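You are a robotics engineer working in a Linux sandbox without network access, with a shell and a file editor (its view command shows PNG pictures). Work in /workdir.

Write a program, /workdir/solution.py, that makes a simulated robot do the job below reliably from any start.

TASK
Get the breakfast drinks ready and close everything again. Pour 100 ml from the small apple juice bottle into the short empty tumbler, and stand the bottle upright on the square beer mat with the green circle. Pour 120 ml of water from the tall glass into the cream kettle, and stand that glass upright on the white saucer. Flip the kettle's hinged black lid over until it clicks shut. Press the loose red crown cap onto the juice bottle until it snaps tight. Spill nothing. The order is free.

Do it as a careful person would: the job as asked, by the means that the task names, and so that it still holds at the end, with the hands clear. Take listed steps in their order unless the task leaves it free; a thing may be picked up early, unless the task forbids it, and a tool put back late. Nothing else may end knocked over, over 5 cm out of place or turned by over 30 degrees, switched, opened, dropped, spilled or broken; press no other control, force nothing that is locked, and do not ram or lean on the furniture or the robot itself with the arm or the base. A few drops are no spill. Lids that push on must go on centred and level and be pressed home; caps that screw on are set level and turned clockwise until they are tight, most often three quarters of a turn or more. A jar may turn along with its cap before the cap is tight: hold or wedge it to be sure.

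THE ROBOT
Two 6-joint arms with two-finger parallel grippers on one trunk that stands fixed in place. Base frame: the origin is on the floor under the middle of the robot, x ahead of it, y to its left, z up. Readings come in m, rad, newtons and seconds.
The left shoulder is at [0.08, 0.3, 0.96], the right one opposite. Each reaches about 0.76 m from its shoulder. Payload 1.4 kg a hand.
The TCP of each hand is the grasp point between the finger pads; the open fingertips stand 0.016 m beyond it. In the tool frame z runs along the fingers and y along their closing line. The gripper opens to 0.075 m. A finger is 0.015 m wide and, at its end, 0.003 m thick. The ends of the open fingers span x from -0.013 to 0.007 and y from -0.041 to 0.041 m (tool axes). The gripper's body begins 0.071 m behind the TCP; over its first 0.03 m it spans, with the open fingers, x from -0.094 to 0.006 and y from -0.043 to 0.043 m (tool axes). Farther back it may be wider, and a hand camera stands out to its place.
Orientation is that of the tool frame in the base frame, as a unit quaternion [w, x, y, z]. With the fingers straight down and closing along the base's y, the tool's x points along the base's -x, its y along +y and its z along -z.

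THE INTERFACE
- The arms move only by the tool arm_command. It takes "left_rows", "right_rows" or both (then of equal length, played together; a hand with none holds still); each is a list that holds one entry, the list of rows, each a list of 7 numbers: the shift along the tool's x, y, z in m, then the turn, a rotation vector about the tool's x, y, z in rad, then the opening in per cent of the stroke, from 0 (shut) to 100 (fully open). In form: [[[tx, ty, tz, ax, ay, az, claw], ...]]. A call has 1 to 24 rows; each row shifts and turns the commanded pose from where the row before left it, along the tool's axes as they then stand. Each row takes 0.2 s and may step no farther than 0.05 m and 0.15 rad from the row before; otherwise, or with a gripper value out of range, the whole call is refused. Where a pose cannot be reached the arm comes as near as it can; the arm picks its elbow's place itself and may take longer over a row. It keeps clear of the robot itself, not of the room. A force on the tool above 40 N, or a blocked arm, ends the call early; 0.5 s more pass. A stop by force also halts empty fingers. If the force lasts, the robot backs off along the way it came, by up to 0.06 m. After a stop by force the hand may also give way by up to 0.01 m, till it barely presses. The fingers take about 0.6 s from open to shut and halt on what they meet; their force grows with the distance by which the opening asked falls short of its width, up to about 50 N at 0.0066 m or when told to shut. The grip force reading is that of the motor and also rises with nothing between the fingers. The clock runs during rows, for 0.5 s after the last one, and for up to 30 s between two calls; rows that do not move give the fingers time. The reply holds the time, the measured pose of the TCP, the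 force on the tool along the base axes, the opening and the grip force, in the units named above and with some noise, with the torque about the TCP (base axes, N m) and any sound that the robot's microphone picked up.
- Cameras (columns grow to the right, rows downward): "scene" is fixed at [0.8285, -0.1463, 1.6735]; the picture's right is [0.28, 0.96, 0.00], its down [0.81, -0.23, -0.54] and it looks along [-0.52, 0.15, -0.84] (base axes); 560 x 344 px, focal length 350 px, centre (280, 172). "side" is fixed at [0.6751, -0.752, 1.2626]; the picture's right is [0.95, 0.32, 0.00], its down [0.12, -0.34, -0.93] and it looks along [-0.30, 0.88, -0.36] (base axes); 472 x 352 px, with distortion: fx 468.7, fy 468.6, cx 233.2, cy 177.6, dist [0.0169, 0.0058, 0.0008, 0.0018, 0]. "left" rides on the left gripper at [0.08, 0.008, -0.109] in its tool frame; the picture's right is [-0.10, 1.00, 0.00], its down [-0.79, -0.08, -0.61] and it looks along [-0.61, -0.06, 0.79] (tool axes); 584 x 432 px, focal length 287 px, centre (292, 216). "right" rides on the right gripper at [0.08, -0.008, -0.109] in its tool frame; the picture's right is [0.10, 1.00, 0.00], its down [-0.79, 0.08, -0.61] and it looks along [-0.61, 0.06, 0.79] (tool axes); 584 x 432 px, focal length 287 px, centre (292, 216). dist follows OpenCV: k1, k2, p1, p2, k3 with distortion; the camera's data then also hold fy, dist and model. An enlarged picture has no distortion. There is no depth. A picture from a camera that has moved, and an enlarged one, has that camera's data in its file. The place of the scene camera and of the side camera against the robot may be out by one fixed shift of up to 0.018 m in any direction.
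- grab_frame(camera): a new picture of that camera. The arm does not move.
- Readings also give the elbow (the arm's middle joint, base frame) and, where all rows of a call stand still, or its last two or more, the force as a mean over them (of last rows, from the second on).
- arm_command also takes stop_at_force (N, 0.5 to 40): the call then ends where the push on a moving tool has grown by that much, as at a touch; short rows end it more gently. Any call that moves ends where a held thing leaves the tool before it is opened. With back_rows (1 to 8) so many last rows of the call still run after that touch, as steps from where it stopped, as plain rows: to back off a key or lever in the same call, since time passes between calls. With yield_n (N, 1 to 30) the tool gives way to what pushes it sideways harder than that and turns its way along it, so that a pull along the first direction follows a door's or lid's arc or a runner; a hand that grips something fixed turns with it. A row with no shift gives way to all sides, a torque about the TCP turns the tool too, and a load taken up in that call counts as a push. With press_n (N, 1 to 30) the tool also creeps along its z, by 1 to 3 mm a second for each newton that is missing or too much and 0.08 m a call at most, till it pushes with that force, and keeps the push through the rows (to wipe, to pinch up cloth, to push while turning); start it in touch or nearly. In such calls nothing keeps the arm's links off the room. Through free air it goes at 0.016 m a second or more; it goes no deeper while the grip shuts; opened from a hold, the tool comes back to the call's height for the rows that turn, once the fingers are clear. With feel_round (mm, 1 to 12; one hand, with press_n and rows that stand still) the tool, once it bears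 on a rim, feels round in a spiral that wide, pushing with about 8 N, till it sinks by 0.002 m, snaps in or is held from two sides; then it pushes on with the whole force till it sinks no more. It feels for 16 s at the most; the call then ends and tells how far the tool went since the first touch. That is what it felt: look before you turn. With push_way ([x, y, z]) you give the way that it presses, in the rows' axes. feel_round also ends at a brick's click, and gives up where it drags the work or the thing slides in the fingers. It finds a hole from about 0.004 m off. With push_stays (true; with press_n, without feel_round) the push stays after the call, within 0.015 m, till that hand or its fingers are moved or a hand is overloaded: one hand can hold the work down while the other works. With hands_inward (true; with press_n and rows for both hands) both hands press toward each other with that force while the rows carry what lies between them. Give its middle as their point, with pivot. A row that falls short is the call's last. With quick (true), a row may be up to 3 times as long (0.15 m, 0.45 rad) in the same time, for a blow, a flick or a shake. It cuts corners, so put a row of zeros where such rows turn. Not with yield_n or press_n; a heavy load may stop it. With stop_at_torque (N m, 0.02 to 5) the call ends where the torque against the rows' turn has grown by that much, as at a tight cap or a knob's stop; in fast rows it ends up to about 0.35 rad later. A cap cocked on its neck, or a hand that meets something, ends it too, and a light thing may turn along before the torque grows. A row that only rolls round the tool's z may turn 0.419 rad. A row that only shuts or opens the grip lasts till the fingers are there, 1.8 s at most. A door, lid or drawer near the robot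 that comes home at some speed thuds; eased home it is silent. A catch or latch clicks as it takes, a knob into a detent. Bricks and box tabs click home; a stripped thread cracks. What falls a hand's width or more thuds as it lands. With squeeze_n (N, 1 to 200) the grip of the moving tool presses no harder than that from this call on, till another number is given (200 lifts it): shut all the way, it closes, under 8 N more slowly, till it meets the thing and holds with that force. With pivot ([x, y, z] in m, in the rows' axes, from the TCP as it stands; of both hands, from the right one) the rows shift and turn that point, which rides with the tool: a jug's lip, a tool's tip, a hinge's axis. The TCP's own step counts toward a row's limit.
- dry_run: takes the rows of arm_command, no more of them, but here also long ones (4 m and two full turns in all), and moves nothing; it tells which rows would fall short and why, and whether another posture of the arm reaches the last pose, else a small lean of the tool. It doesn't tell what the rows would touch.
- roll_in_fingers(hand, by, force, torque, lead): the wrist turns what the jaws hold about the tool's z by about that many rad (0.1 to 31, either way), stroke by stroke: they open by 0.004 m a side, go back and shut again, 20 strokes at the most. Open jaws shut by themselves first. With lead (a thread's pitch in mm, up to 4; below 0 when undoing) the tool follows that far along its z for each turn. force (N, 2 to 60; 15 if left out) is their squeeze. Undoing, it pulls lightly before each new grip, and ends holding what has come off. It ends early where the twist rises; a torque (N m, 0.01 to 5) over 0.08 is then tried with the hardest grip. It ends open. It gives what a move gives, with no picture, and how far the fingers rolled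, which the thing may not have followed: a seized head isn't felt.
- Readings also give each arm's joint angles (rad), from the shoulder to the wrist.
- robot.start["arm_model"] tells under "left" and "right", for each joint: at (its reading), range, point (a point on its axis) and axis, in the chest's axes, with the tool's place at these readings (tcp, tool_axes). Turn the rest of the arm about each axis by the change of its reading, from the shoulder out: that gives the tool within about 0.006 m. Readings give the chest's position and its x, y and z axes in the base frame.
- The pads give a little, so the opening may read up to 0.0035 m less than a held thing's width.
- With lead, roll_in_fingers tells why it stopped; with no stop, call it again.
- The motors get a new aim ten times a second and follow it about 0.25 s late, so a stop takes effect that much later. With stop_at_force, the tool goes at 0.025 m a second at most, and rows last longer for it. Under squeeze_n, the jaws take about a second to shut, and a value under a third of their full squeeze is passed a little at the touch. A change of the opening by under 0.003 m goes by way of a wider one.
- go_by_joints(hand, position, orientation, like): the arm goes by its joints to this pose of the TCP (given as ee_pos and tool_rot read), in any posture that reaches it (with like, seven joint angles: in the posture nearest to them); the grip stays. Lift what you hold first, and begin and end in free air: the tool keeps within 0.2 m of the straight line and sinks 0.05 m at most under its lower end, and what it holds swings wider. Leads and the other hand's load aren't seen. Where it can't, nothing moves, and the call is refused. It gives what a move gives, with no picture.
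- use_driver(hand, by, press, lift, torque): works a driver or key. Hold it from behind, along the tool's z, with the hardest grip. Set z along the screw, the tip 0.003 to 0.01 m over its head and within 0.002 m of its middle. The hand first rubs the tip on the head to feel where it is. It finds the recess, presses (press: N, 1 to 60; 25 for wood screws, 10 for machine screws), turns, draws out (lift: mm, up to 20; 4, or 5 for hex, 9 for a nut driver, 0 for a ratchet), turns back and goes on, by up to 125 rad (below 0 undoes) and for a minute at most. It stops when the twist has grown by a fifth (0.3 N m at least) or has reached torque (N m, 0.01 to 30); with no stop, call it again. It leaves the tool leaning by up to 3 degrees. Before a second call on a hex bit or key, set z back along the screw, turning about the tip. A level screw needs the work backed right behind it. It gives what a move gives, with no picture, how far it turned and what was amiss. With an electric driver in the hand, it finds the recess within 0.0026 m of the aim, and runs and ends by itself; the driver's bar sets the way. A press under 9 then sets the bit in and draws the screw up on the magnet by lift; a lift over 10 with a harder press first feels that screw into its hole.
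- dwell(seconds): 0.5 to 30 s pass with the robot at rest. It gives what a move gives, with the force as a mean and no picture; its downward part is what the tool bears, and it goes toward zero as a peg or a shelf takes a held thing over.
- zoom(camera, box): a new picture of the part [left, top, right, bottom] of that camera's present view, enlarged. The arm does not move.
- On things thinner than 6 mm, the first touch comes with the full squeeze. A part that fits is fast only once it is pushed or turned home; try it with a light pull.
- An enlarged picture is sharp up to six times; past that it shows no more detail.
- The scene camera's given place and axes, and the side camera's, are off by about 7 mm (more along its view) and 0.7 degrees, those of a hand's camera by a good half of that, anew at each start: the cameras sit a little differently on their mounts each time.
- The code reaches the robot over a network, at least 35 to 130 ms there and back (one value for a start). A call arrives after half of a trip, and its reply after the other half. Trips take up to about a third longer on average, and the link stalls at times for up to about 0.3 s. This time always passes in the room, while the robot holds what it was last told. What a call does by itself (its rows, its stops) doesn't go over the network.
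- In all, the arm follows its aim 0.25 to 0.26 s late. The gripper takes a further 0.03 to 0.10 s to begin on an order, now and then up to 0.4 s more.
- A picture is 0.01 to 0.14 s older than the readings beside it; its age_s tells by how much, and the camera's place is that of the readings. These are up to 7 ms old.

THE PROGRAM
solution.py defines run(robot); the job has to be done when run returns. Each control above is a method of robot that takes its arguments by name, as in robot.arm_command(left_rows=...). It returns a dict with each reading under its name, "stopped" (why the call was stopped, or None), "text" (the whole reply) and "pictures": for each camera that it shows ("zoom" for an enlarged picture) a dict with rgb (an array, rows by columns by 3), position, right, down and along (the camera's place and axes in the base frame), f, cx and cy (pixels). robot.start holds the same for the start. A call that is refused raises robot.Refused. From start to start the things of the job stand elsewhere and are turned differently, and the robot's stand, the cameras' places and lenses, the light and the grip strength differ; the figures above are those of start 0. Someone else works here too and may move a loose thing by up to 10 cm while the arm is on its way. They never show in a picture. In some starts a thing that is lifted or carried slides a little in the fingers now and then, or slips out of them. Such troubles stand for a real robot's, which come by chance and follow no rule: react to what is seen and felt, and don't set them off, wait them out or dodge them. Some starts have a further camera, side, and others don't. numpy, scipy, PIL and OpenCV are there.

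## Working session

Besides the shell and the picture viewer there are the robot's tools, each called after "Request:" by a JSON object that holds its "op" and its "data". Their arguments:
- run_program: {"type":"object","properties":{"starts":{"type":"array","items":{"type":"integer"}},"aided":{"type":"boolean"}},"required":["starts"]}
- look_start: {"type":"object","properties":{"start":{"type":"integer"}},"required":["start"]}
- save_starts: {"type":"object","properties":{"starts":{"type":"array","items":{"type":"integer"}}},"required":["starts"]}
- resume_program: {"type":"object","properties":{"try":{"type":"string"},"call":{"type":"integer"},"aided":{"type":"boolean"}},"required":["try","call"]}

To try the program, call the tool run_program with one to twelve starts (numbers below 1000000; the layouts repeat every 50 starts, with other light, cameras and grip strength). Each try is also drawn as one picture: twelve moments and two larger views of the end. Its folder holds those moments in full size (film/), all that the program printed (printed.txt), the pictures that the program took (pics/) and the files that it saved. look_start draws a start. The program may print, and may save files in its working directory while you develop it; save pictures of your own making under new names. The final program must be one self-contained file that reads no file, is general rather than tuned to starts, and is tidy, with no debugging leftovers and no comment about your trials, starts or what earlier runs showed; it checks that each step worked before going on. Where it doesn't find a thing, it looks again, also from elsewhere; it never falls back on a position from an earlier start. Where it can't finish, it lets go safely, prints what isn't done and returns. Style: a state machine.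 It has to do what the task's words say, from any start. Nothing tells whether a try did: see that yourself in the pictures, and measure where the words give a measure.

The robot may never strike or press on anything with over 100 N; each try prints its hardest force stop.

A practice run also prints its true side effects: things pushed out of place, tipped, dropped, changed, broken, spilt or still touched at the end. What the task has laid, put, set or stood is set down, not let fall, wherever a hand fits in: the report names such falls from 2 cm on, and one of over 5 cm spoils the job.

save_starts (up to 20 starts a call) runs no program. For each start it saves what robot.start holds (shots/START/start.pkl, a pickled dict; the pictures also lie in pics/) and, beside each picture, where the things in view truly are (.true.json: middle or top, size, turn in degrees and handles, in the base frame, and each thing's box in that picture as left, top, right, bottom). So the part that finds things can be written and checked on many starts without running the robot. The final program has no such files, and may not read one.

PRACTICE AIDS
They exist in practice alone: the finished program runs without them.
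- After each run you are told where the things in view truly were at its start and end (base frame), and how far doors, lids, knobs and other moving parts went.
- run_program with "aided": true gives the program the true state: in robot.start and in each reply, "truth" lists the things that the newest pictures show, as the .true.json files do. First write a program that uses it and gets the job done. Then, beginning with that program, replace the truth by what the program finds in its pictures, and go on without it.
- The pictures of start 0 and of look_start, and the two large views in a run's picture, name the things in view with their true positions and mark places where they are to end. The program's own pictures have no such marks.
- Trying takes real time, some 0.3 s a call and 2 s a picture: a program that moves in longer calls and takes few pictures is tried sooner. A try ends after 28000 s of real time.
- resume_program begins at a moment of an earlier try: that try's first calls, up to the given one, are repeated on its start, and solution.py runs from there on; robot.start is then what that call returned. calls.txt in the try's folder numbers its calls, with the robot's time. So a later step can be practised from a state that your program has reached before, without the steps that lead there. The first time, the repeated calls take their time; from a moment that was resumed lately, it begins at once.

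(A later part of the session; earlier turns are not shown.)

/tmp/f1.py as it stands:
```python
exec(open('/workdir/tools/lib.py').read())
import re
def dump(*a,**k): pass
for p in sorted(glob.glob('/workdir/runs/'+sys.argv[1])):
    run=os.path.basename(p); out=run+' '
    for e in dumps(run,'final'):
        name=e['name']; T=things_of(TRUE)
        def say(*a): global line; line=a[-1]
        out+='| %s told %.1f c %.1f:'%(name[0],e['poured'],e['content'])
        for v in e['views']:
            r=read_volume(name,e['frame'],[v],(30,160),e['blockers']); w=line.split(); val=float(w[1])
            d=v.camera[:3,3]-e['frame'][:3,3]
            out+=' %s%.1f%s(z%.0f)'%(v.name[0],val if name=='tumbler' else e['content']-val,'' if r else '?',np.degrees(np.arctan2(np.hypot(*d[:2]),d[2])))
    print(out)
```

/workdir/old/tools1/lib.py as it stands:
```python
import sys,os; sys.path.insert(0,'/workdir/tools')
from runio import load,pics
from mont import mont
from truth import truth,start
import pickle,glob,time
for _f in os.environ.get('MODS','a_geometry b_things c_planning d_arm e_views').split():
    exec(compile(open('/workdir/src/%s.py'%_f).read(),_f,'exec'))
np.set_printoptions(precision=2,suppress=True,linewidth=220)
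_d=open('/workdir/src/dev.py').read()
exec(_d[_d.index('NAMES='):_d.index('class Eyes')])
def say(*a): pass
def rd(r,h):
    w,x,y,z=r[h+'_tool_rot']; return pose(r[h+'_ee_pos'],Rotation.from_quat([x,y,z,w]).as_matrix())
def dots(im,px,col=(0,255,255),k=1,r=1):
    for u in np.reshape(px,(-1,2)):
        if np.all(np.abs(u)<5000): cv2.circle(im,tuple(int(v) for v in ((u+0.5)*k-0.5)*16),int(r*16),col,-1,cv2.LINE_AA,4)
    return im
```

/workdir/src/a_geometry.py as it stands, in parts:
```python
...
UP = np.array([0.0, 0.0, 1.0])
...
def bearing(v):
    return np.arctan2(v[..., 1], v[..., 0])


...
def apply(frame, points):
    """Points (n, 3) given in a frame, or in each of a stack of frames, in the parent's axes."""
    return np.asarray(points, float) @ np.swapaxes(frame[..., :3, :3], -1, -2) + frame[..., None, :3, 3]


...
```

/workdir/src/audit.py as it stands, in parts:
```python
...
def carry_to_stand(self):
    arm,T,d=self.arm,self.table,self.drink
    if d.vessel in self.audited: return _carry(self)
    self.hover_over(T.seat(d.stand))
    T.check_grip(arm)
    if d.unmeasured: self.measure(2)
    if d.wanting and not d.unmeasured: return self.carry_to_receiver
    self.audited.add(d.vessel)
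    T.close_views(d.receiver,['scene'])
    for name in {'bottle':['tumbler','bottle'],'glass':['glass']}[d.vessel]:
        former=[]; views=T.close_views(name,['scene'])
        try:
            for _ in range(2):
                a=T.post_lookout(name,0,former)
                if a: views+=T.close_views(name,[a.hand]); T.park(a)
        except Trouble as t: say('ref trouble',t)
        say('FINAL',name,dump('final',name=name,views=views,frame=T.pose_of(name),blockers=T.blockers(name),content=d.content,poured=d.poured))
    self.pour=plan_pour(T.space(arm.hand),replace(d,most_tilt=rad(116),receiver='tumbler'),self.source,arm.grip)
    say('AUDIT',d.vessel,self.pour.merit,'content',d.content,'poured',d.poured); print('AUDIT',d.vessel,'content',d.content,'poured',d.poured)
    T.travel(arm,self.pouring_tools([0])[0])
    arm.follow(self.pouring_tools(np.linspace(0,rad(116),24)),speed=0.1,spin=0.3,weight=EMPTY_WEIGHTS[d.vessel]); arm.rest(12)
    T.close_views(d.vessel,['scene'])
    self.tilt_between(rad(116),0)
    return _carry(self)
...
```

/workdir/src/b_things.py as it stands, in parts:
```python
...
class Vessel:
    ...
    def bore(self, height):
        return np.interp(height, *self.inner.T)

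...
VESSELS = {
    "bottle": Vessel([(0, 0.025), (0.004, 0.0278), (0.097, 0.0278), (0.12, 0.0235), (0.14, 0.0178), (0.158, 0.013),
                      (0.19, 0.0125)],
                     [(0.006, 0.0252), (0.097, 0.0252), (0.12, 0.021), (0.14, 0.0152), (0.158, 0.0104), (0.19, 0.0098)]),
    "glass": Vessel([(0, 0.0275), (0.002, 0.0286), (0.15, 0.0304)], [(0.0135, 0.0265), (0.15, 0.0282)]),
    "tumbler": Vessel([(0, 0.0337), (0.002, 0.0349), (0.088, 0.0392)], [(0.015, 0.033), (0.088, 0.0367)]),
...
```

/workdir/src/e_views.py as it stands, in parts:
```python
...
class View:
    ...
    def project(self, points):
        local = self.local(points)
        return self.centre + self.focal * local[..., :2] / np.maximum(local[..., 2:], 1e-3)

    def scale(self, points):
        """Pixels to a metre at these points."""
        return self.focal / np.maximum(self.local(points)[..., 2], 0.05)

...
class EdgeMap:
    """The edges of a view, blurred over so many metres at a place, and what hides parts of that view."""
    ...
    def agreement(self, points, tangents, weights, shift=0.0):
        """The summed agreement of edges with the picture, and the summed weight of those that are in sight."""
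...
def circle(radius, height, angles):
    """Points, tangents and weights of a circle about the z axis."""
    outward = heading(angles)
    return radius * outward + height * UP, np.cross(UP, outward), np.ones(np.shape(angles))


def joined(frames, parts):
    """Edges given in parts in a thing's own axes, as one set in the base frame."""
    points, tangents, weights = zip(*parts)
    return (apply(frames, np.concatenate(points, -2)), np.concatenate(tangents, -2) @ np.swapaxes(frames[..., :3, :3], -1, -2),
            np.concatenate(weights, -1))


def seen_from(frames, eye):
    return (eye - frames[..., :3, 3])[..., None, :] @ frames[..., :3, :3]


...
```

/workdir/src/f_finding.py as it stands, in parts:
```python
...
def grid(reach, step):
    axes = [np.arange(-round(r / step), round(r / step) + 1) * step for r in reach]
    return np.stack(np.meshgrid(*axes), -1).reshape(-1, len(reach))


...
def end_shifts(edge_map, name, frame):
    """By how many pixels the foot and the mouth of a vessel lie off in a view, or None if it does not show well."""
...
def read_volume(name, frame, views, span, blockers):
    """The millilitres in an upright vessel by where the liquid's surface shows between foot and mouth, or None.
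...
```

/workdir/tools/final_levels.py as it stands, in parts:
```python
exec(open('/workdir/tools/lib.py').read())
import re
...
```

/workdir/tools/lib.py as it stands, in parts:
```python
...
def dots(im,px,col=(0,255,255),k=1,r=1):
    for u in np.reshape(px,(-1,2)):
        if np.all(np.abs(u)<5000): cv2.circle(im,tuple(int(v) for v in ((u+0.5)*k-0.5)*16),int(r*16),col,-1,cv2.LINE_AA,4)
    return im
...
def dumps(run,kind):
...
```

Request:
{"op": "run_program", "data": {"starts": [2,6,0,7,16,20,12,15,18,23], "aided": true}}

```text
start 2: the program ran to its end; ended at 165 s after 93 calls; force stops 0; side effects: spilled 195 ml or g; something was spilt; picture: runs/026_start2/film.png
truly, at the start (base frame, m): apple juice bottle middle [0.693, 0.192, 0.841], turned 73.0 degrees; whisky tumbler middle [0.512, 0.363, 0.79], turned 78.0 degrees; beer mat middle [0.359, 0.298, 0.747], turned -54.0 degrees; highball glass middle [0.482, -0.016, 0.821], turned 136.0 degrees; kettle middle [0.656, -0.026, 0.844], turned 80.0 degrees; left saucer middle [0.33, 0.043, 0.753], turned 162.0 degrees; kettle lid middle [0.659, -0.005, 1.002], turned to 81.8 degrees (shut 0.0, open 82.0); crown cap middle [0.35, 0.16, 0.75], turned 90.0 degrees; table menu middle [0.82, 0.24, 0.816], turned -90.0 degrees
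truly, at the end (base frame, m): apple juice bottle middle [0.693, 0.192, 0.841], turned 73.0 degrees; whisky tumbler middle [0.512, 0.363, 0.79], turned 78.0 degrees; beer mat middle [0.359, 0.298, 0.747], turned -54.0 degrees; highball glass middle [0.328, 0.048, 0.827], turned 171.0 degrees; kettle middle [0.656, -0.026, 0.844], turned 80.0 degrees; left saucer middle [0.33, 0.043, 0.753], turned 162.0 degrees; kettle lid middle [0.659, -0.005, 1.002], turned to 81.8 degrees (shut 0.0, open 82.0); crown cap middle [0.35, 0.16, 0.75], turned 90.0 degrees
truly, parts that move: kettle lid turns from 0 (shut) to 82 (open) degrees: 81.8 at the start, 81.8 to 81.8 on the way, 81.8 at the end; kettle switch turns from 0 (shut) to 14 (open) degrees: 0 at the start, 0 to 0 on the way, 0 at the end
AUDIT glass content 197.50366731745942 poured 0.0
All done.
Poured 0 ml of 100 ml into the tumbler.
Poured 0 ml of 0 ml into the kettle.

start 6: the program ran to its end; ended at 244 s after 139 calls; force stops 0; side effects: spilled 219 ml or g; something was spilt; picture: runs/026_start6/film.png
truly, at the start (base frame, m): apple juice bottle middle [0.596, 0.129, 0.841], turned 85.0 degrees; whisky tumbler middle [0.713, 0.333, 0.79], turned 150.0 degrees; beer mat middle [0.432, 0.307, 0.747], turned 86.0 degrees; highball glass middle [0.375, -0.005, 0.821], turned -11.0 degrees; kettle middle [0.632, -0.082, 0.844], turned 112.0 degrees; left saucer middle [0.406, -0.133, 0.753], turned -168.0 degrees; kettle lid middle [0.624, -0.062, 1.002], turned to 81.8 degrees (shut 0.0, open 82.0); crown cap middle [0.35, 0.11, 0.75], turned 90.0 degrees; kettle switch middle [0.713, -0.024, 0.768], turned to 0.0 degrees (shut 0.0, open 14.0); table menu middle [0.82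, 0.19, 0.816], turned -90.0 degrees
truly, at the end (base frame, m): apple juice bottle middle [0.43, 0.308, 0.843], turned 106.0 degrees; whisky tumbler middle [0.713, 0.333, 0.79], turned 150.0 degrees; beer mat middle [0.432, 0.307, 0.747], turned 86.0 degrees; highball glass middle [0.375, -0.005, 0.821], turned -11.0 degrees; kettle middle [0.632, -0.082, 0.844], turned 112.0 degrees; left saucer middle [0.406, -0.133, 0.753], turned -168.0 degrees; kettle lid middle [0.624, -0.062, 1.002], turned to 81.8 degrees (shut 0.0, open 82.0)
truly, parts that move: kettle lid turns from 0 (shut) to 82 (open) degrees: 81.8 at the start, 81.8 to 81.8 on the way, 81.8 at the end; kettle switch turns from 0 (shut) to 14 (open) degrees: 0 at the start, 0 to 0 on the way, 0 at the end
Trouble with the bottle: the bottle slipped in the fingers
AUDIT bottle content 220.2010704418469 poured 0.0
All done.
Poured 0 ml of 0 ml into the tumbler.
Poured 0 ml of 120 ml into the kettle.

start 0: the program ran to its end; ended at 273 s after 157 calls; force stops 0; side effects: spilled 77 ml or g; something was spilt; picture: runs/026_start0/film.png
truly, at the start (base frame, m): apple juice bottle middle [0.604, 0.117, 0.841], turned -54.0 degrees; whisky tumbler middle [0.471, 0.176, 0.79], turned 65.0 degrees; beer mat middle [0.256, 0.205, 0.747], turned -73.0 degrees; highball glass middle [0.52, -0.016, 0.821], turned -1.0 degrees; kettle middle [0.508, -0.222, 0.844], turned -166.0 degrees; left saucer middle [0.282, -0.064, 0.753], turned 93.0 degrees; kettle lid middle [0.488, -0.227, 1.002], turned to 81.8 degrees (shut 0.0, open 82.0); kettle switch middle [0.462, -0.134, 0.768], turned to 0.0 degrees (shut 0.0, open 14.0); crown cap middle [0.3, 0.06, 0.75], turned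 90.0 degrees; table menu middle [0.77, 0.14, 0.816], turned -90.0 degrees
truly, at the end (base frame, m): apple juice bottle middle [0.604, 0.117, 0.841], turned -54.0 degrees; whisky tumbler middle [0.471, 0.176, 0.79], turned 65.0 degrees; beer mat middle [0.256, 0.205, 0.747], turned -73.0 degrees; highball glass middle [0.277, -0.059, 0.827], turned 58.0 degrees; kettle middle [0.508, -0.222, 0.844], turned -166.0 degrees; left saucer middle [0.282, -0.064, 0.753], turned 93.0 degrees; kettle lid middle [0.488, -0.227, 1.002], turned to 81.8 degrees (shut 0.0, open 82.0)
truly, parts that move: kettle lid turns from 0 (shut) to 82 (open) degrees: 81.8 at the start, 81.8 to 81.8 on the way, 81.8 at the end; kettle switch turns from 0 (shut) to 14 (open) degrees: 0 at the start, 0 to 0 on the way, 0 at the end
AUDIT glass content 196.90682180331478 poured 118.4131608517205
All done.
Poured 0 ml of 100 ml into the tumbler.
Poured 118 ml of 120 ml into the kettle.

start 7: the program ran to its end; ended at 233 s after 135 calls; force stops 0; side effects: spilled 75 ml or g; something was spilt; picture: runs/026_start7/film.png
truly, at the start (base frame, m): apple juice bottle middle [0.581, 0.233, 0.841], turned 47.0 degrees; whisky tumbler middle [0.777, 0.165, 0.79], turned 159.0 degrees; beer mat middle [0.382, 0.214, 0.747], turned 30.0 degrees; highball glass middle [0.515, 0.091, 0.821], turned 120.0 degrees; kettle middle [0.591, -0.15, 0.844], turned -174.0 degrees; left saucer middle [0.366, -0.145, 0.753], turned -170.0 degrees; kettle lid middle [0.569, -0.153, 1.002], turned to 81.8 degrees (shut 0.0, open 82.0); crown cap middle [0.4, 0.11, 0.75], turned 90.0 degrees; kettle switch middle [0.557, -0.056, 0.768], turned to 0.0 degrees (shut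 0.0, open 14.0)
truly, at the end (base frame, m): apple juice bottle middle [0.581, 0.233, 0.841], turned 47.0 degrees; whisky tumbler middle [0.777, 0.165, 0.79], turned 159.0 degrees; beer mat middle [0.382, 0.214, 0.747], turned 30.0 degrees; highball glass middle [0.361, -0.141, 0.827], turned 146.0 degrees; kettle middle [0.591, -0.15, 0.844], turned -174.0 degrees; left saucer middle [0.366, -0.145, 0.753], turned -170.0 degrees; kettle lid middle [0.569, -0.153, 1.002], turned to 81.8 degrees (shut 0.0, open 82.0)
truly, parts that move: kettle lid turns from 0 (shut) to 82 (open) degrees: 81.8 at the start, 81.8 to 81.8 on the way, 81.8 at the end; kettle switch turns from 0 (shut) to 14 (open) degrees: 0 at the start, 0 to 0 on the way, 0 at the end
AUDIT glass content 196.90682180331478 poured 118.98302317047452
All done.
Poured 0 ml of 100 ml into the tumbler.
Poured 119 ml of 120 ml into the kettle.

start 16: the program ran to its end; ended at 330 s after 189 calls; force stops 0; side effects: spilled 74 ml or g; something was spilt; picture: runs/026_start16/film.png
truly, at the start (base frame, m): apple juice bottle middle [0.628, 0.191, 0.841], turned 27.0 degrees; whisky tumbler middle [0.582, 0.331, 0.79], turned -33.0 degrees; beer mat middle [0.354, 0.312, 0.747], turned 39.0 degrees; highball glass middle [0.432, 0.081, 0.821], turned -136.0 degrees; kettle middle [0.57, -0.066, 0.844], turned 179.0 degrees; left saucer middle [0.277, 0.003, 0.753], turned 40.0 degrees; kettle lid middle [0.548, -0.066, 1.002], turned to 81.8 degrees (shut 0.0, open 82.0); crown cap middle [0.3, 0.16, 0.75], turned 90.0 degrees; kettle switch middle [0.547, 0.031, 0.768], turned to 0.0 degrees (shut 0.0, open 14.0); table menu middle [0.77, 0.24, 0.816], turned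 -90.0 degrees; salt cellar middle [0.79, 0.12, 0.785], turned 90.0 degrees
truly, at the end (base frame, m): apple juice bottle middle [0.628, 0.191, 0.841], turned 27.0 degrees; whisky tumbler middle [0.582, 0.331, 0.79], turned -33.0 degrees; beer mat middle [0.354, 0.312, 0.747], turned 39.0 degrees; highball glass middle [0.272, 0.006, 0.827], turned -111.0 degrees; kettle middle [0.57, -0.066, 0.844], turned 179.0 degrees; left saucer middle [0.277, 0.003, 0.753], turned 40.0 degrees; kettle lid middle [0.548, -0.066, 1.002], turned to 81.8 degrees (shut 0.0, open 82.0); crown cap middle [0.3, 0.16, 0.75], turned 90.0 degrees
truly, parts that move: kettle lid turns from 0 (shut) to 82 (open) degrees: 81.8 at the start, 81.8 to 81.8 on the way, 81.8 at the end; kettle switch turns from 0 (shut) to 14 (open) degrees: 0 at the start, 0 to 0 on the way, 0 at the end
AUDIT glass content 198.10078146324287 poured 118.46715614452185
All done.
Poured 0 ml of 100 ml into the tumbler.
Poured 118 ml of 120 ml into the kettle.

start 20: the program ran to its end; ended at 311 s after 164 calls; force stops 0; side effects: spilled 114 ml or g; something was spilt; picture: runs/026_start20/film.png
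truly, at the start (base frame, m): apple juice bottle middle [0.451, 0.236, 0.841], turned 87.0 degrees; whisky tumbler middle [0.605, 0.25, 0.79], turned 67.0 degrees; beer mat middle [0.336, 0.315, 0.747], turned -144.0 degrees; highball glass middle [0.48, 0.051, 0.821], turned 131.0 degrees; kettle middle [0.64, -0.093, 0.844], turned -103.0 degrees; left saucer middle [0.323, -0.026, 0.753], turned -5.0 degrees; kettle lid middle [0.636, -0.114, 1.002], turned to 81.8 degrees (shut 0.0, open 82.0); crown cap middle [0.35, 0.11, 0.75], turned 90.0 degrees; kettle switch middle [0.541, -0.095, 0.768], turned to 0.0 degrees (shut 0.0, open 14.0)
truly, at the end (base frame, m): apple juice bottle middle [0.338, 0.318, 0.843], turned 137.0 degrees; whisky tumbler middle [0.605, 0.25, 0.79], turned 67.0 degrees; beer mat middle [0.336, 0.315, 0.747], turned -144.0 degrees; highball glass middle [0.48, 0.051, 0.821], turned 131.0 degrees; kettle middle [0.64, -0.093, 0.844], turned -103.0 degrees; left saucer middle [0.323, -0.026, 0.753], turned -5.0 degrees; kettle lid middle [0.636, -0.114, 1.002], turned to 81.8 degrees (shut 0.0, open 82.0)
truly, parts that move: kettle lid turns from 0 (shut) to 82 (open) degrees: 81.8 at the start, 81.8 to 81.8 on the way, 81.8 at the end; kettle switch turns from 0 (shut) to 14 (open) degrees: 0 at the start, 0 to 0 on the way, 0 at the end
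AUDIT bottle content 217.38397144125062 poured 99.9723111348118
All done.
Poured 100 ml of 100 ml into the tumbler.
Poured 0 ml of 120 ml into the kettle.

start 12: the program ran to its end; ended at 273 s after 156 calls; force stops 0; side effects: spilled 118 ml or g; something was spilt; picture: runs/026_start12/film.png
truly, at the start (base frame, m): apple juice bottle middle [0.571, 0.107, 0.841], turned -162.0 degrees; whisky tumbler middle [0.555, 0.335, 0.79], turned 25.0 degrees; beer mat middle [0.314, 0.299, 0.747], turned -16.0 degrees; highball glass middle [0.584, 0.003, 0.821], turned 69.0 degrees; kettle middle [0.631, -0.192, 0.844], turned -8.0 degrees; left saucer middle [0.356, -0.165, 0.753], turned 45.0 degrees; kettle lid middle [0.653, -0.194, 1.002], turned to 81.8 degrees (shut 0.0, open 82.0); crown cap middle [0.35, 0.11, 0.75], turned 90.0 degrees; kettle switch middle [0.641, -0.291, 0.768], turned to 0.0 degrees (shut 0.0, open 14.0); table menu middle [0.82, 0.19, 0.816], turned -90.0 degrees
truly, at the end (base frame, m): apple juice bottle middle [0.309, 0.299, 0.843], turned -107.0 degrees; whisky tumbler middle [0.555, 0.335, 0.79], turned 25.0 degrees; beer mat middle [0.314, 0.299, 0.747], turned -16.0 degrees; highball glass middle [0.584, 0.003, 0.821], turned 69.0 degrees; kettle middle [0.631, -0.192, 0.844], turned -8.0 degrees; left saucer middle [0.356, -0.165, 0.753], turned 45.0 degrees; kettle lid middle [0.653, -0.194, 1.002], turned to 81.8 degrees (shut 0.0, open 82.0)
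truly, parts that move: kettle lid turns from 0 (shut) to 82 (open) degrees: 81.8 at the start, 81.8 to 81.8 on the way, 81.8 at the end; kettle switch turns from 0 (shut) to 14 (open) degrees: 0 at the start, 0 to 0 on the way, 0 at the end
AUDIT bottle content 220.2010704418469 poured 98.1127705292616
All done.
Poured 98 ml of 100 ml into the tumbler.
Poured 0 ml of 120 ml into the kettle.

start 15: the program ran to its end; ended at 247 s after 142 calls; force stops 0; side effects: spilled 121 ml or g; something was spilt; picture: runs/026_start15/film.png
truly, at the start (base frame, m): apple juice bottle middle [0.486, 0.042, 0.841], turned 112.0 degrees; whisky tumbler middle [0.697, 0.256, 0.79], turned 50.0 degrees; beer mat middle [0.389, 0.272, 0.747], turned 69.0 degrees; highball glass middle [0.596, 0.036, 0.821], turned 169.0 degrees; kettle middle [0.679, -0.178, 0.844], turned -17.0 degrees; left saucer middle [0.398, -0.194, 0.753], turned 90.0 degrees; kettle lid middle [0.7, -0.184, 1.002], turned to 81.8 degrees (shut 0.0, open 82.0); crown cap middle [0.35, 0.11, 0.75], turned 90.0 degrees; kettle switch middle [0.675, -0.277, 0.768], turned to 0.0 degrees (shut 0.0, open 14.0); table menu middle [0.82, 0.19, 0.816], turned -90.0 degrees
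truly, at the end (base frame, m): apple juice bottle middle [0.39, 0.268, 0.843], turned 117.0 degrees; whisky tumbler middle [0.697, 0.256, 0.79], turned 50.0 degrees; beer mat middle [0.389, 0.272, 0.747], turned 69.0 degrees; highball glass middle [0.596, 0.036, 0.821], turned 169.0 degrees; kettle middle [0.679, -0.178, 0.844], turned -17.0 degrees; left saucer middle [0.398, -0.194, 0.753], turned 90.0 degrees; kettle lid middle [0.7, -0.184, 1.002], turned to 81.8 degrees (shut 0.0, open 82.0)
truly, parts that move: kettle lid turns from 0 (shut) to 82 (open) degrees: 81.8 at the start, 81.8 to 81.8 on the way, 81.8 at the end; kettle switch turns from 0 (shut) to 14 (open) degrees: 0 at the start, 0 to 0 on the way, 0 at the end
AUDIT bottle content 218.8051570937222 poured 97.18419777296391
All done.
Poured 97 ml of 100 ml into the tumbler.
Poured 0 ml of 120 ml into the kettle.

start 18: the program ran to its end; ended at 461 s after 275 calls; force stops 0; side effects: spilled 175 ml or g; something was spilt; picture: runs/026_start18/film.png
truly, at the start (base frame, m): apple juice bottle middle [0.711, 0.077, 0.841], turned -147.0 degrees; whisky tumbler middle [0.739, 0.274, 0.79], turned -124.0 degrees; beer mat middle [0.453, 0.306, 0.747], turned 37.0 degrees; highball glass middle [0.474, 0.08, 0.821], turned 174.0 degrees; kettle middle [0.629, -0.091, 0.844], turned -158.0 degrees; left saucer middle [0.369, -0.196, 0.753], turned -69.0 degrees; kettle lid middle [0.609, -0.099, 1.002], turned to 81.8 degrees (shut 0.0, open 82.0); crown cap middle [0.4, 0.11, 0.75], turned 90.0 degrees; kettle switch middle [0.571, -0.01, 0.768], turned to 0.0 degrees (shut 0.0, open 14.0)
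truly, at the end (base frame, m): apple juice bottle middle [0.45, 0.307, 0.843], turned -126.0 degrees; whisky tumbler middle [0.739, 0.274, 0.79], turned -124.0 degrees; beer mat middle [0.453, 0.306, 0.747], turned 37.0 degrees; highball glass middle [0.368, -0.201, 0.827], turned 110.0 degrees; kettle middle [0.629, -0.091, 0.844], turned -158.0 degrees; left saucer middle [0.369, -0.196, 0.753], turned -69.0 degrees; kettle lid middle [0.609, -0.099, 1.002], turned to 81.8 degrees (shut 0.0, open 82.0)
truly, parts that move: kettle lid turns from 0 (shut) to 82 (open) degrees: 81.8 at the start, 81.8 to 81.8 on the way, 81.8 at the end; kettle switch turns from 0 (shut) to 14 (open) degrees: 0 at the start, 0 to 0 on the way, 0 at the end
AUDIT glass content 194.52032486980002 poured 117.16602572169623
AUDIT bottle content 220.2010704418469 poured 101.83459096382872
All done.
Poured 102 ml of 100 ml into the tumbler.
Poured 117 ml of 120 ml into the kettle.

start 23: the program ran to its end; ended at 370 s after 228 calls; force stops 0; side effects: spilled 192 ml or g; something was spilt; picture: runs/026_start23/film.png
truly, at the start (base frame, m): apple juice bottle middle [0.568, 0.011, 0.841], turned -124.0 degrees; whisky tumbler middle [0.512, 0.139, 0.79], turned 32.0 degrees; beer mat middle [0.34, 0.195, 0.747], turned 145.0 degrees; highball glass middle [0.448, -0.011, 0.821], turned -50.0 degrees; kettle middle [0.589, -0.194, 0.844], turned 171.0 degrees; left saucer middle [0.334, -0.168, 0.753], turned -100.0 degrees; kettle lid middle [0.567, -0.191, 1.002], turned to 81.8 degrees (shut 0.0, open 82.0); crown cap middle [0.35, 0.06, 0.75], turned 90.0 degrees; kettle switch middle [0.58, -0.095, 0.768], turned to 0.0 degrees (shut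 0.0, open 14.0)
truly, at the end (base frame, m): apple juice bottle middle [0.342, 0.198, 0.843], turned -94.0 degrees; whisky tumbler middle [0.512, 0.139, 0.79], turned 31.0 degrees; beer mat middle [0.34, 0.195, 0.747], turned 145.0 degrees; highball glass middle [0.333, -0.163, 0.827], turned -5.0 degrees; kettle middle [0.589, -0.194, 0.844], turned 171.0 degrees; left saucer middle [0.334, -0.168, 0.753], turned -100.0 degrees; kettle lid middle [0.567, -0.191, 1.002], turned to 81.8 degrees (shut 0.0, open 82.0)
truly, parts that move: kettle lid turns from 0 (shut) to 82 (open) degrees: 81.8 at the start, 81.8 to 81.8 on the way, 81.8 at the end; kettle switch turns from 0 (shut) to 14 (open) degrees: 0 at the start, 0 to 0 on the way, 0 at the end
AUDIT glass content 196.30997628917015 poured 117.81631533757587
AUDIT bottle content 219.85755660775575 poured 98.1127705292616
All done.
Poured 98 ml of 100 ml into the tumbler.
Poured 118 ml of 120 ml into the kettle.
```

```bash
cd /workdir && export OMP_NUM_THREADS=1; python3 /tmp/f1.py '026_*'; for s in 18 20 16; do echo == $s; grep "level\|PULSE\|POURED\|AUDIT\|TROUBLE\|grip \|pour plan" runs/026_start$s/out.txt | sed 's/   */ /g' | cut -c1-150; done; echo == 6; grep "TROUBLE\|grip \|lift \|grasp" runs/026_start6/out.txt | sed 's/   */ /g' | cut -c1-170
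```

```text
026_start0 | g told 118.4 c 196.9: s112.7(z33) l115.6(z34) l114.4(z38)
026_start12 | t told 98.1 c 220.2: s98.1(z49) r101.8(z40) r100.0(z45)| b told 98.1 c 220.2: s152.9?(z54) r189.8?(z45) r186.3?(z47)
026_start15 | t told 97.2 c 218.8: s97.2(z33) r95.3(z40) r96.3(z41)| b told 97.2 c 218.8: s95.6?(z41) r100.1?(z35) r165.9?(z43)
026_start16 | g told 118.5 c 198.1: s167.6?(z38) l118.5(z34) l116.8?(z37)
026_start18 | g told 117.2 c 194.5: s117.1(z59) l162.3?(z34) l118.3(z49)| t told 101.8 c 220.2: s97.2(z30) r114.0(z41) r115.9(z43)| b told 101.8 c 220.2: s117.0(z45) r189.8?(z44) r189.3?(z46)
026_start2 | g told 0.0 c 197.5: s127.5?(z46) l108.2?(z34) l112.2?(z35)
026_start20 | t told 100.0 c 217.4: s30.3?(z13) r99.0(z39) r103.7(z42)| b told 100.0 c 217.4: s132.1?(z26) r178.5?(z43) r185.5?(z48)
026_start23 | g told 117.8 c 196.3: s120.1?(z43) l114.4(z35) l117.8(z39)| t told 98.1 c 219.9: s98.1(z44) l99.0?(z38) l98.1(z40)| b told 98.1 c 219.9: s180.5?(z50) l189.5?(z38) l107.2(z31)
026_start6 | t told 0.0 c 220.2: s32.1?(z45) r38.3?(z42) r47.2?(z42)| b told 0.0 c 220.2: s188.8?(z50) r189.8?(z40) r178.3?(z41)
026_start7 | g told 119.0 c 196.9: s113.8(z38) l119.0(z34) l119.0(z39)
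== 18
[36] level bottle ['scene'] 0.1200 220.2 ml q 0.47 seen 1.00 rival 0.51
[37] level glass ['scene'] 0.0983 194.5 ml q 0.77 seen 1.00 rival 0.19
[57] grip glass swing 0 slide 0 q 0.69 seen 0.91 err [-0.4, -1.3, 0.5, 'tilt 0.2/0']
[60] pour plan [18.3] way/turn [-54. 89.] [172.5, -4.3]
[69] PULSE glass start 54.0 peak 77.68 error 0.00 expect 90.0 from 194.5
[72] grip glass swing 0 slide 0 q 0.67 seen 0.49 err [4.0, -2.8, -0.9, 'tilt 0.8/1']
[74] level glass ['scene'] 0.0358 49.6 ml q 0.00 seen 0.00 rival 0.00
[76] grip glass swing -2 slide 0 q 0.55 seen 0.95 err [-2.2, -0.7, -5.0, 'tilt 1.8/1']
[78] level glass ['scene'] 0.0593 103.1 ml q 0.73 seen 1.00 rival 0.33
[78] POURED glass 91.4 (expected 90.0) error now 0.13
[81] pour plan [19.0] way/turn [ 91. -90.] [164.5, 0.0]
[92] PULSE glass start 65.8 peak 79.93 error 0.13 expect 28.6 from 103.1
[96] grip glass swing 0 slide 0 q 0.74 seen 0.48 err [4.9, -2.8, -3.9, 'tilt 3.0/3']
[98] level glass ['scene'] 0.0225 19.9 ml q 0.00 seen 0.00 rival 0.00
[100] grip glass swing -2 slide 0 q 0.58 seen 0.95 err [-1.1, 0.2, -3.3, 'tilt 1.3/2']
[102] level glass ['scene'] 0.0480 77.4 ml q 0.74 seen 1.00 rival 0.30
[102] POURED glass 117.2 (expected 120.0) error now -0.01
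[110] AUDIT glass 0.03189165665160752 content 194.52032486980002 poured 117.16602572169623
[122] grip glass swing 0 slide 0 q 0.59 seen 0.95 err [-0.2, 2.1, -1.2, 'tilt 2.6/2']
[157] grip bottle swing 0 slide 0 q 0.63 seen 0.95 err [-2.7, 1.5, -1.0, 'tilt 0.3/0']
[160] pour plan [31.2] way/turn [-82. 90.] [62.9, -5.9]
[168] PULSE bottle start 69.0 peak 86.72 error 0.00 expect 72.0 from 220.2
[171] grip bottle swing 0 slide 0 q 0.56 seen 0.65 err [-5.0, 3.2, -1.8, 'tilt 0.4/1']
[173] level tumbler ['scene'] 0.0323 60.6 ml q 0.62 seen 0.82 rival 0.82
[173] POURED bottle 60.6 (expected 72.0) error now -0.82
[176] pour plan [31.2] way/turn [-82. 90.] [62.9, -5.9]
[184] PULSE bottle start 69.0 peak 89.00 error -0.82 expect 39.4 from 159.6
[187] grip bottle swing 0 slide 0 q 0.60 seen 0.64 err [-4.6, 2.5, -2.1, 'tilt 0.2/0']
[189] level tumbler ['scene'] 0.0413 93.5 ml q 0.63 seen 0.96 rival 0.74
[189] POURED bottle 93.5 (expected 99.9) error now -1.04
[192] pour plan [31.2] way/turn [-82. 90.] [62.9, -5.9]
[200] PULSE bottle start 69.0 peak 87.86 error -1.04 expect 6.3 from 126.7
[203] grip bottle swing 0 slide 0 q 0.64 seen 0.65 err [-4.7, 2.8, -1.2, 'tilt 0.2/0']
[205] level tumbler ['scene'] 0.0415 94.4 ml q 0.63 seen 0.96 rival 0.58
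[205] POURED bottle 94.4 (expected 99.8) error now -1.45
[208] pour plan [31.2] way/turn [-82. 90.] [62.9, -5.9]
[217] PULSE bottle start 69.0 peak 88.17 error -1.45 expect 5.3 from 125.8
[220] grip bottle swing 0 slide 0 q 0.58 seen 0.65 err [-5.1, 3.2, -1.3, 'tilt 0.2/0']
[222] level tumbler ['scene'] 0.0435 101.8 ml q 0.60 seen 1.00 rival 0.85
[224] grip bottle swing -2 slide 0 q 0.52 seen 0.90 err [-3.2, -1.4, -3.3, 'tilt 1.8/0']
[226] level tumbler ['scene'] 0.0435 101.8 ml q 0.61 seen 1.00 rival 0.83
[226] POURED bottle 101.8 (expected 99.7) error now -1.33
[248] AUDIT bottle 0.021676176908125233 content 220.2010704418469 poured 101.83459096382872
[260] grip bottle swing -2 slide 0 q 0.50 seen 0.89 err [-3.9, -1.1, -2.5, 'tilt 0.2/2']
== 20
[36] level bottle ['scene'] 0.0563 100.3 ml q 0.00 seen 0.00 rival 0.00
[39] level bottle ['scene', 'right'] 0.1180 217.4 ml q 0.57 seen 1.00 rival 0.49
[42] level glass ['scene'] 0.0995 197.5 ml q 0.86 seen 1.00 rival 0.60
[65] grip bottle swing 0 slide 0 q 0.60 seen 0.89 err [-3.5, 0.7, -0.5, 'tilt 0.2/1']
[68] pour plan [32.1] way/turn [-103. 90.] [69.6, -2.8]
[76] PULSE bottle start 69.0 peak 86.93 error 0.00 expect 72.0 from 217.4
[80] level tumbler ['scene'] 0.0200 17.2 ml q 0.00 seen 0.00 rival 0.00
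[82] grip bottle swing 0 slide 0 q 0.61 seen 0.88 err [-2.2, -4.4, 1.2, 'tilt 0.1/0']
[84] level tumbler ['scene'] 0.0200 17.2 ml q 0.00 seen 0.00 rival 0.00
[87] level tumbler ['scene', 'right'] 0.0365 76.0 ml q 0.81 seen 1.00 rival 0.56
[89] POURED bottle 76.0 (expected 72.0) error now 0.28
[92] pour plan [32.1] way/turn [-103. 90.] [69.6, -2.8]
[101] PULSE bottle start 69.0 peak 87.66 error 0.28 expect 24.0 from 141.4
[105] level tumbler ['scene'] 0.0338 66.0 ml q 0.00 seen 0.00 rival 0.00
[107] grip bottle swing 0 slide 0 q 0.64 seen 0.88 err [-3.1, -4.7, 0.9, 'tilt 0.1/0']
[109] level tumbler ['scene'] 0.0338 66.0 ml q 0.00 seen 0.00 rival 0.00
[112] level tumbler ['scene', 'right'] 0.0430 100.0 ml q 0.80 seen 1.00 rival 0.47
[114] POURED bottle 100.0 (expected 100.0) error now 0.28
[137] AUDIT bottle 0.027925771176224162 content 217.38397144125062 poured 99.9723111348118
[149] grip bottle swing 0 slide 0 q 0.62 seen 0.89 err [-2.5, -4.3, 1.2, 'tilt 0.1/0']
== 16
[36] level bottle ['scene'] 0.1180 217.4 ml q 0.66 seen 1.00 rival 0.49
[37] level glass ['scene'] 0.0998 198.1 ml q 0.78 seen 1.00 rival 0.63
[63] grip glass swing 0 slide 0 q 0.62 seen 0.12 err [0.6, -3.5, -0.2, 'tilt 0.3/0']
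[66] pour plan [20.0] way/turn [106. -90.] [158.9, -6.1]
[74] PULSE glass start 54.0 peak 77.27 error 0.00 expect 90.0 from 198.1
[77] grip glass swing 0 slide 0 q 0.75 seen 0.26 err [-1.7, -5.4, -4.8, 'tilt 0.4/1']
[79] level glass ['scene'] 0.0375 53.5 ml q 0.00 seen 0.00 rival 0.00
[81] grip glass swing 0 slide 0 q 0.42 seen 0.29 err [3.0, -4.2, -0.1, 'tilt 0.1/1']
[83] level glass ['scene'] 0.0375 53.5 ml q 0.00 seen 0.00 rival 0.00
[85] level glass ['scene', 'left'] 0.0603 105.4 ml q 0.60 seen 1.00 rival 0.63
[86] POURED glass 92.7 (expected 90.0) error now 0.25
[89] pour plan [20.0] way/turn [106. -90.] [158.9, -6.1]
[100] PULSE glass start 65.4 peak 79.36 error 0.25 expect 27.3 from 105.4
[103] grip glass swing 0 slide 0 q 0.75 seen 0.25 err [-1.8, -5.9, -4.5, 'tilt 0.2/1']
[105] level glass ['scene'] 0.0240 23.3 ml q 0.00 seen 0.00 rival 0.00
[107] grip glass swing 0 slide 0 q 0.44 seen 0.29 err [3.1, -3.6, 0.3, 'tilt 0.1/1']
[109] level glass ['scene'] 0.0240 23.3 ml q 0.00 seen 0.00 rival 0.00
[111] level glass ['scene', 'left'] 0.0508 83.6 ml q 0.58 seen 1.00 rival 0.88
[114] level glass ['scene', 'left', 'left'] 0.0508 83.6 ml q 0.61 seen 2.00 rival 0.80
[115] POURED glass 114.5 (expected 120.0) error now -0.03
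[118] pour plan [20.0] way/turn [106. -90.] [158.9, -6.1]
[130] PULSE glass start 68.2 peak 78.43 error -0.03 expect 5.5 from 83.6
[133] grip glass swing 0 slide 0 q 0.76 seen 0.25 err [-0.9, -6.4, -3.9, 'tilt 0.3/1']
[135] level glass ['scene'] 0.0240 23.3 ml q 0.00 seen 0.00 rival 0.00
[137] grip glass swing 0 slide 0 q 0.45 seen 0.29 err [2.9, -3.6, 0.0, 'tilt 0.1/1']
[139] level glass ['scene'] 0.0240 23.3 ml q 0.00 seen 0.00 rival 0.00
[141] level glass ['scene', 'left'] 0.0490 79.6 ml q 0.63 seen 1.00 rival 0.80
[142] POURED glass 118.5 (expected 120.0) error now -0.16
[150] AUDIT glass 0.02916301076581033 content 198.10078146324287 poured 118.46715614452185
[162] grip glass swing 0 slide 0 q 0.37 seen 0.29 err [5.1, -4.7, 0.6, 'tilt 0.3/0']
== 6
[54] grasp bottle width 0.0545 tool err [1.1, 1.7, -0.6]
[56] lift 0.005 borne 4.2 of 4.5 tool err [0.4, 1.4, -4.7] true err [-1.7, 2.0, -0.0, 'tilt 0.1/0']
[57] TROUBLE Trouble('the bottle slipped in the fingers') 
[82] grasp bottle width 0.0533 tool err [1.3, 0.8, 0.7]
[84] lift 0.005 borne 4.3 of 4.5 tool err [0.4, 0.9, -4.3] true err [0.9, 0.8, -0.0, 'tilt 0.4/1']
[85] lift 0.02 borne 4.0 of 4.5 tool err [1.2, -0.0, 0.2] true err [0.6, -0.1, -0.6, 'tilt 0.3/1']
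[86] lift 0.04 borne 4.3 of 4.5 tool err [0.1, 1.8, -1.9] true err [1.6, 1.7, 0.4, 'tilt 0.3/1']
[87] lift 0.06 borne 4.1 of 4.5 tool err [-0.1, 0.8, -1.7] true err [1.4, 0.7, -0.5, 'tilt 0.3/1']
[88] grip bottle swing 0 slide 0 q 0.48 seen 0.79 err [1.4, 0.7, -0.5, 'tilt 0.3/1']
[90] grip bottle swing 0 slide 0 q 0.49 seen 0.96 err [0.0, 0.6, -2.9, 'tilt 0.1/0']
[124] grip bottle swing 0 slide 0 q 0.43 seen 0.96 err [0.3, -0.7, -2.1, 'tilt 0.4/1']
```

```bash
cd /workdir && export OMP_NUM_THREADS=1; cat > /tmp/f6.py <<'E'
exec(open('/workdir/tools/lib.py').read())
from PIL import Image
def dump(*a,**k): pass
ims=[]
for spec in sys.argv[2:]:
    run,kind,calls=spec.split(':')
    for e in dumps(run,kind):
        if e['name']!=sys.argv[1] or (calls and str(e['call']) not in calls.split(',')): continue
        name=e['name']; V=VESSELS[name]; fr=e['frame']
        def say(*a): global line; line=a[-1]
        for v in e['views']:
            read_volume(name,fr,[v],e.get('span',(30,160)),e['blockers']); w=line.split(); lv=float(w[0])
            ends=end_shifts(EdgeMap(v,fr[:3,3],0.0003,e['blockers']),name,fr)
            c=v.project(apply(fr,[V.height/2*UP])[0]); half=int(v.scale(fr[:3,3])*(0.02+V.height*0.55)); k=500/(2*half)
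            M=np.array([[k,0,250-k*c[0]],[0,k,250-k*c[1]]]); im=cv2.warpAffine(v.rgb,M,(500,500),flags=cv2.INTER_CUBIC)
            def draw(r,h,col,ang):
                dots(im,(v.project(apply(fr,circle(r,h,ang)[0]))+ends[0]+(ends[1]-ends[0])*h/V.height)@M[:,:2].T+M[:,2],col,1,1.2)
            if ends is not None:
                near=bearing(seen_from(fr,v.camera[:3,3]))+np.linspace(-1.4,1.4,9); al=np.arange(24)*np.pi/12
                draw(V.bore(lv),lv,(255,0,0),al); draw(V.mouth,V.height,(0,255,255),al); draw(*V.outer[1,::-1],(0,255,255),near); draw(*V.inner[0,::-1],(0,255,0),near)
            cv2.putText(im,'%s %d %s %s q%s r%s'%(run[9:],e['call'],v.name,w[1],w[4],w[-1]),(5,20),0,0.6,(0,0,255),2); ims.append(im)
ims+=[np.zeros_like(ims[0])]*(-len(ims)%3)
Image.fromarray(np.vstack([np.hstack(ims[i:i+3]) for i in range(0,len(ims),3)])).save('/workdir/view/m.png')
E
python3 /tmp/f6.py tumbler 026_start18:level:173,189,222 026_start18:final:
```

```text
(no output)
```

View /workdir/view/m.png

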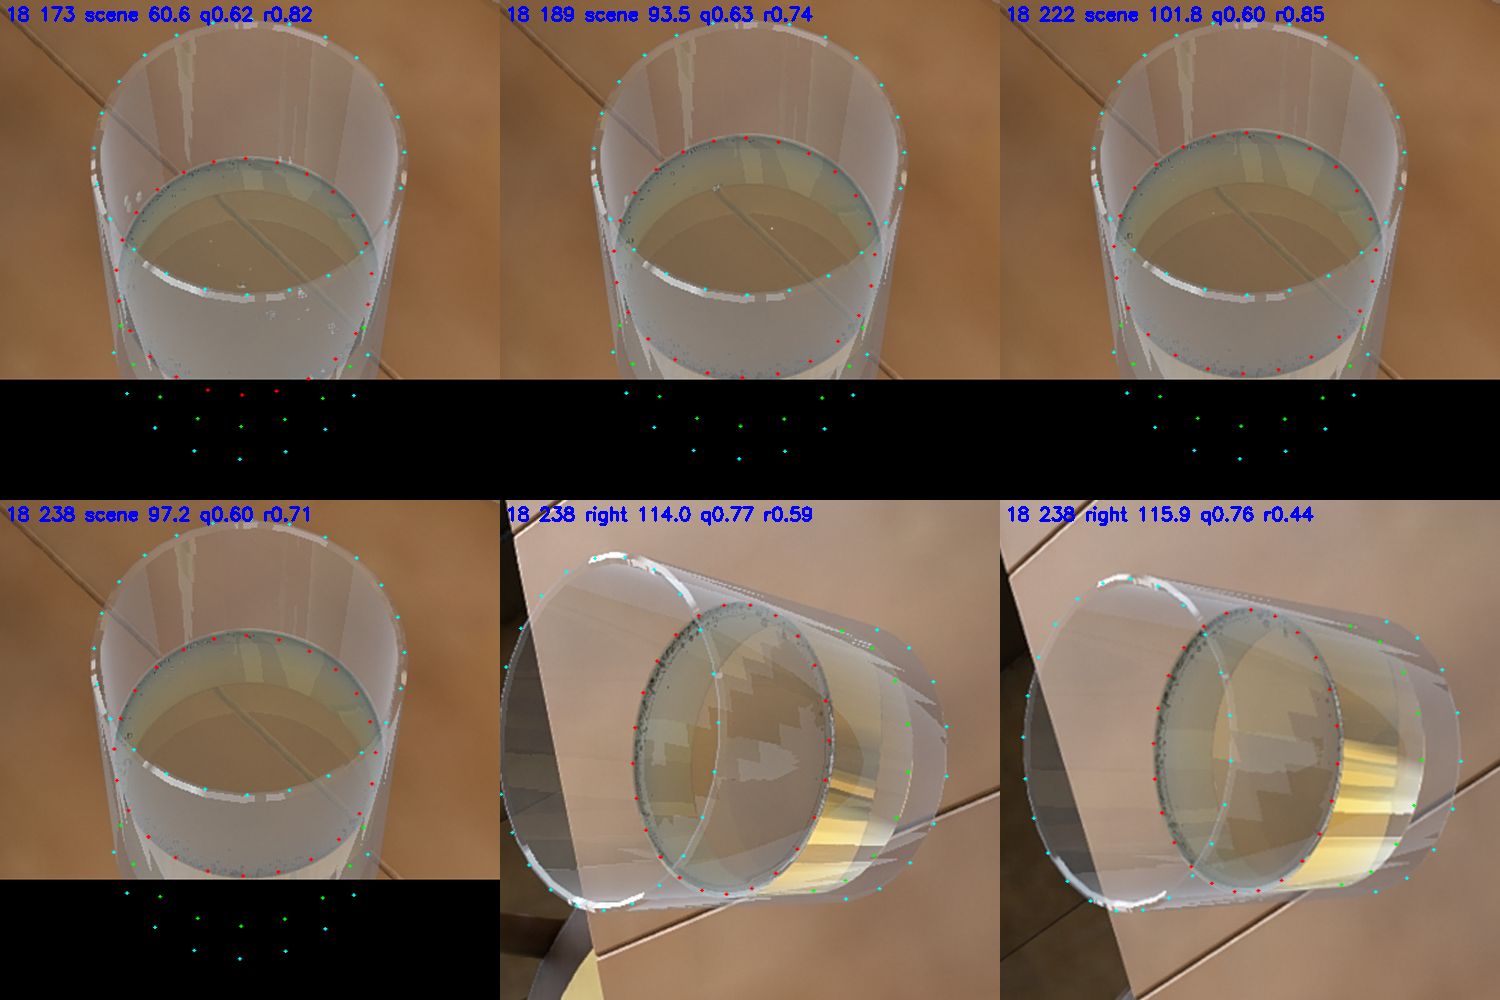

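```bash
cd /workdir && export OMP_NUM_THREADS=1; cat > /tmp/f7.py <<'E'
exec(open('/workdir/tools/lib.py').read())
def dump(*a,**k): pass
name=sys.argv[1]; V=VESSELS[name]
DRS=np.arange(-0.002,0.0041,0.0004); acc={k:[] for k in ('level','rim','foot','floor')}
al=np.arange(72)*np.pi/36
for p in sorted(glob.glob('/workdir/runs/02[06]_*')):
    run=os.path.basename(p)
    for e in dumps(run,'final'):
        if e['name']!=name or e['poured']==0: continue
        fr=e['frame']
        def say(*a): global line; line=a[-1]
        for v in e['views']:
            if read_volume(name,fr,[v],(50,140),e['blockers']) is None: continue
            lv=float(line.split()[0]); em=EdgeMap(v,fr[:3,3],0.0002,e['blockers']); ends=end_shifts(em,name,fr)
            near=bearing(seen_from(fr,v.camera[:3,3]))+np.linspace(-1.5,1.5,40); st=grid([0.003,0.003],0.0003)*v.scale(fr[:3,3])
            for k,(r,h,a) in dict(level=(V.bore(lv),lv,al),rim=(V.bores[-1],V.height,al),foot=(V.outer[1,1],0.002,near),floor=(V.inner[0,1],V.inner[0,0],near)).items():
                sh=ends[0]+(ends[1]-ends[0])*h/V.height+st
                acc[k].append([(em.agreement(*joined(fr,[circle(r+d,h,a)]),sh[:,None])[0]/len(a)).max() for d in DRS]+[v.name=='scene'])
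print(name,'dr  ',DRS*1e3)
for k,a in acc.items():
    a=np.array(a); print(k.ljust(6),'hand ',a[a[:,-1]==0,:-1].mean(0)); print(k.ljust(6),'scene',a[a[:,-1]==1,:-1].mean(0))
E
python3 /tmp/f7.py tumbler & python3 /tmp/f7.py glass > /tmp/o2; wait; cat /tmp/o2
```

```text
tumbler dr   [-2.  -1.6 -1.2 -0.8 -0.4  0.   0.4  0.8  1.2  1.6  2.   2.4  2.8  3.2  3.6  4. ]
level  hand  [0.54 0.58 0.62 0.64 0.69 0.75 0.8  0.8  0.7  0.61 0.54 0.52 0.5  0.48 0.46 0.42]
level  scene [0.52 0.54 0.58 0.62 0.67 0.74 0.8  0.8  0.73 0.62 0.54 0.5  0.48 0.47 0.47 0.43]
rim    hand  [0.39 0.41 0.43 0.45 0.49 0.54 0.62 0.67 0.69 0.69 0.69 0.68 0.66 0.65 0.64 0.54]
rim    scene [0.4  0.43 0.45 0.47 0.48 0.56 0.67 0.7  0.67 0.7  0.75 0.73 0.68 0.72 0.69 0.56]
foot   hand  [0.59 0.61 0.64 0.67 0.7  0.73 0.77 0.81 0.82 0.81 0.75 0.66 0.57 0.49 0.42 0.35]
foot   scene [0.65 0.66 0.67 0.69 0.71 0.74 0.77 0.77 0.76 0.74 0.69 0.62 0.55 0.51 0.49 0.45]
floor  hand  [0.68 0.69 0.7  0.7  0.71 0.72 0.73 0.74 0.72 0.67 0.64 0.63 0.62 0.6  0.58 0.56]
floor  scene [0.71 0.72 0.72 0.72 0.73 0.74 0.74 0.74 0.73 0.69 0.67 0.67 0.65 0.63 0.63 0.61]
glass dr   [-2.  -1.6 -1.2 -0.8 -0.4  0.   0.4  0.8  1.2  1.6  2.   2.4  2.8  3.2  3.6  4. ]
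level  hand  [0.56 0.59 0.64 0.68 0.71 0.72 0.69 0.64 0.58 0.53 0.48 0.46 0.44 0.42 0.38 0.35]
level  scene [0.6  0.63 0.66 0.69 0.7  0.7  0.68 0.62 0.55 0.5  0.46 0.44 0.43 0.4  0.36 0.32]
rim    hand  [0.35 0.36 0.39 0.42 0.46 0.5  0.51 0.52 0.54 0.55 0.53 0.52 0.51 0.48 0.44 0.4 ]
rim    scene [0.42 0.43 0.46 0.49 0.55 0.62 0.65 0.67 0.71 0.73 0.7  0.66 0.66 0.63 0.53 0.46]
foot   hand  [0.68 0.71 0.74 0.79 0.85 0.89 0.92 0.92 0.88 0.82 0.74 0.67 0.6  0.55 0.49 0.41]
foot   scene [0.74 0.77 0.8  0.84 0.87 0.88 0.87 0.85 0.8  0.73 0.67 0.62 0.58 0.54 0.51 0.48]
floor  hand  [0.67 0.69 0.71 0.73 0.75 0.77 0.79 0.79 0.77 0.73 0.71 0.69 0.66 0.62 0.57 0.53]
floor  scene [0.65 0.66 0.67 0.69 0.69 0.7  0.71 0.7  0.69 0.67 0.65 0.63 0.62 0.59 0.57 0.53]
```

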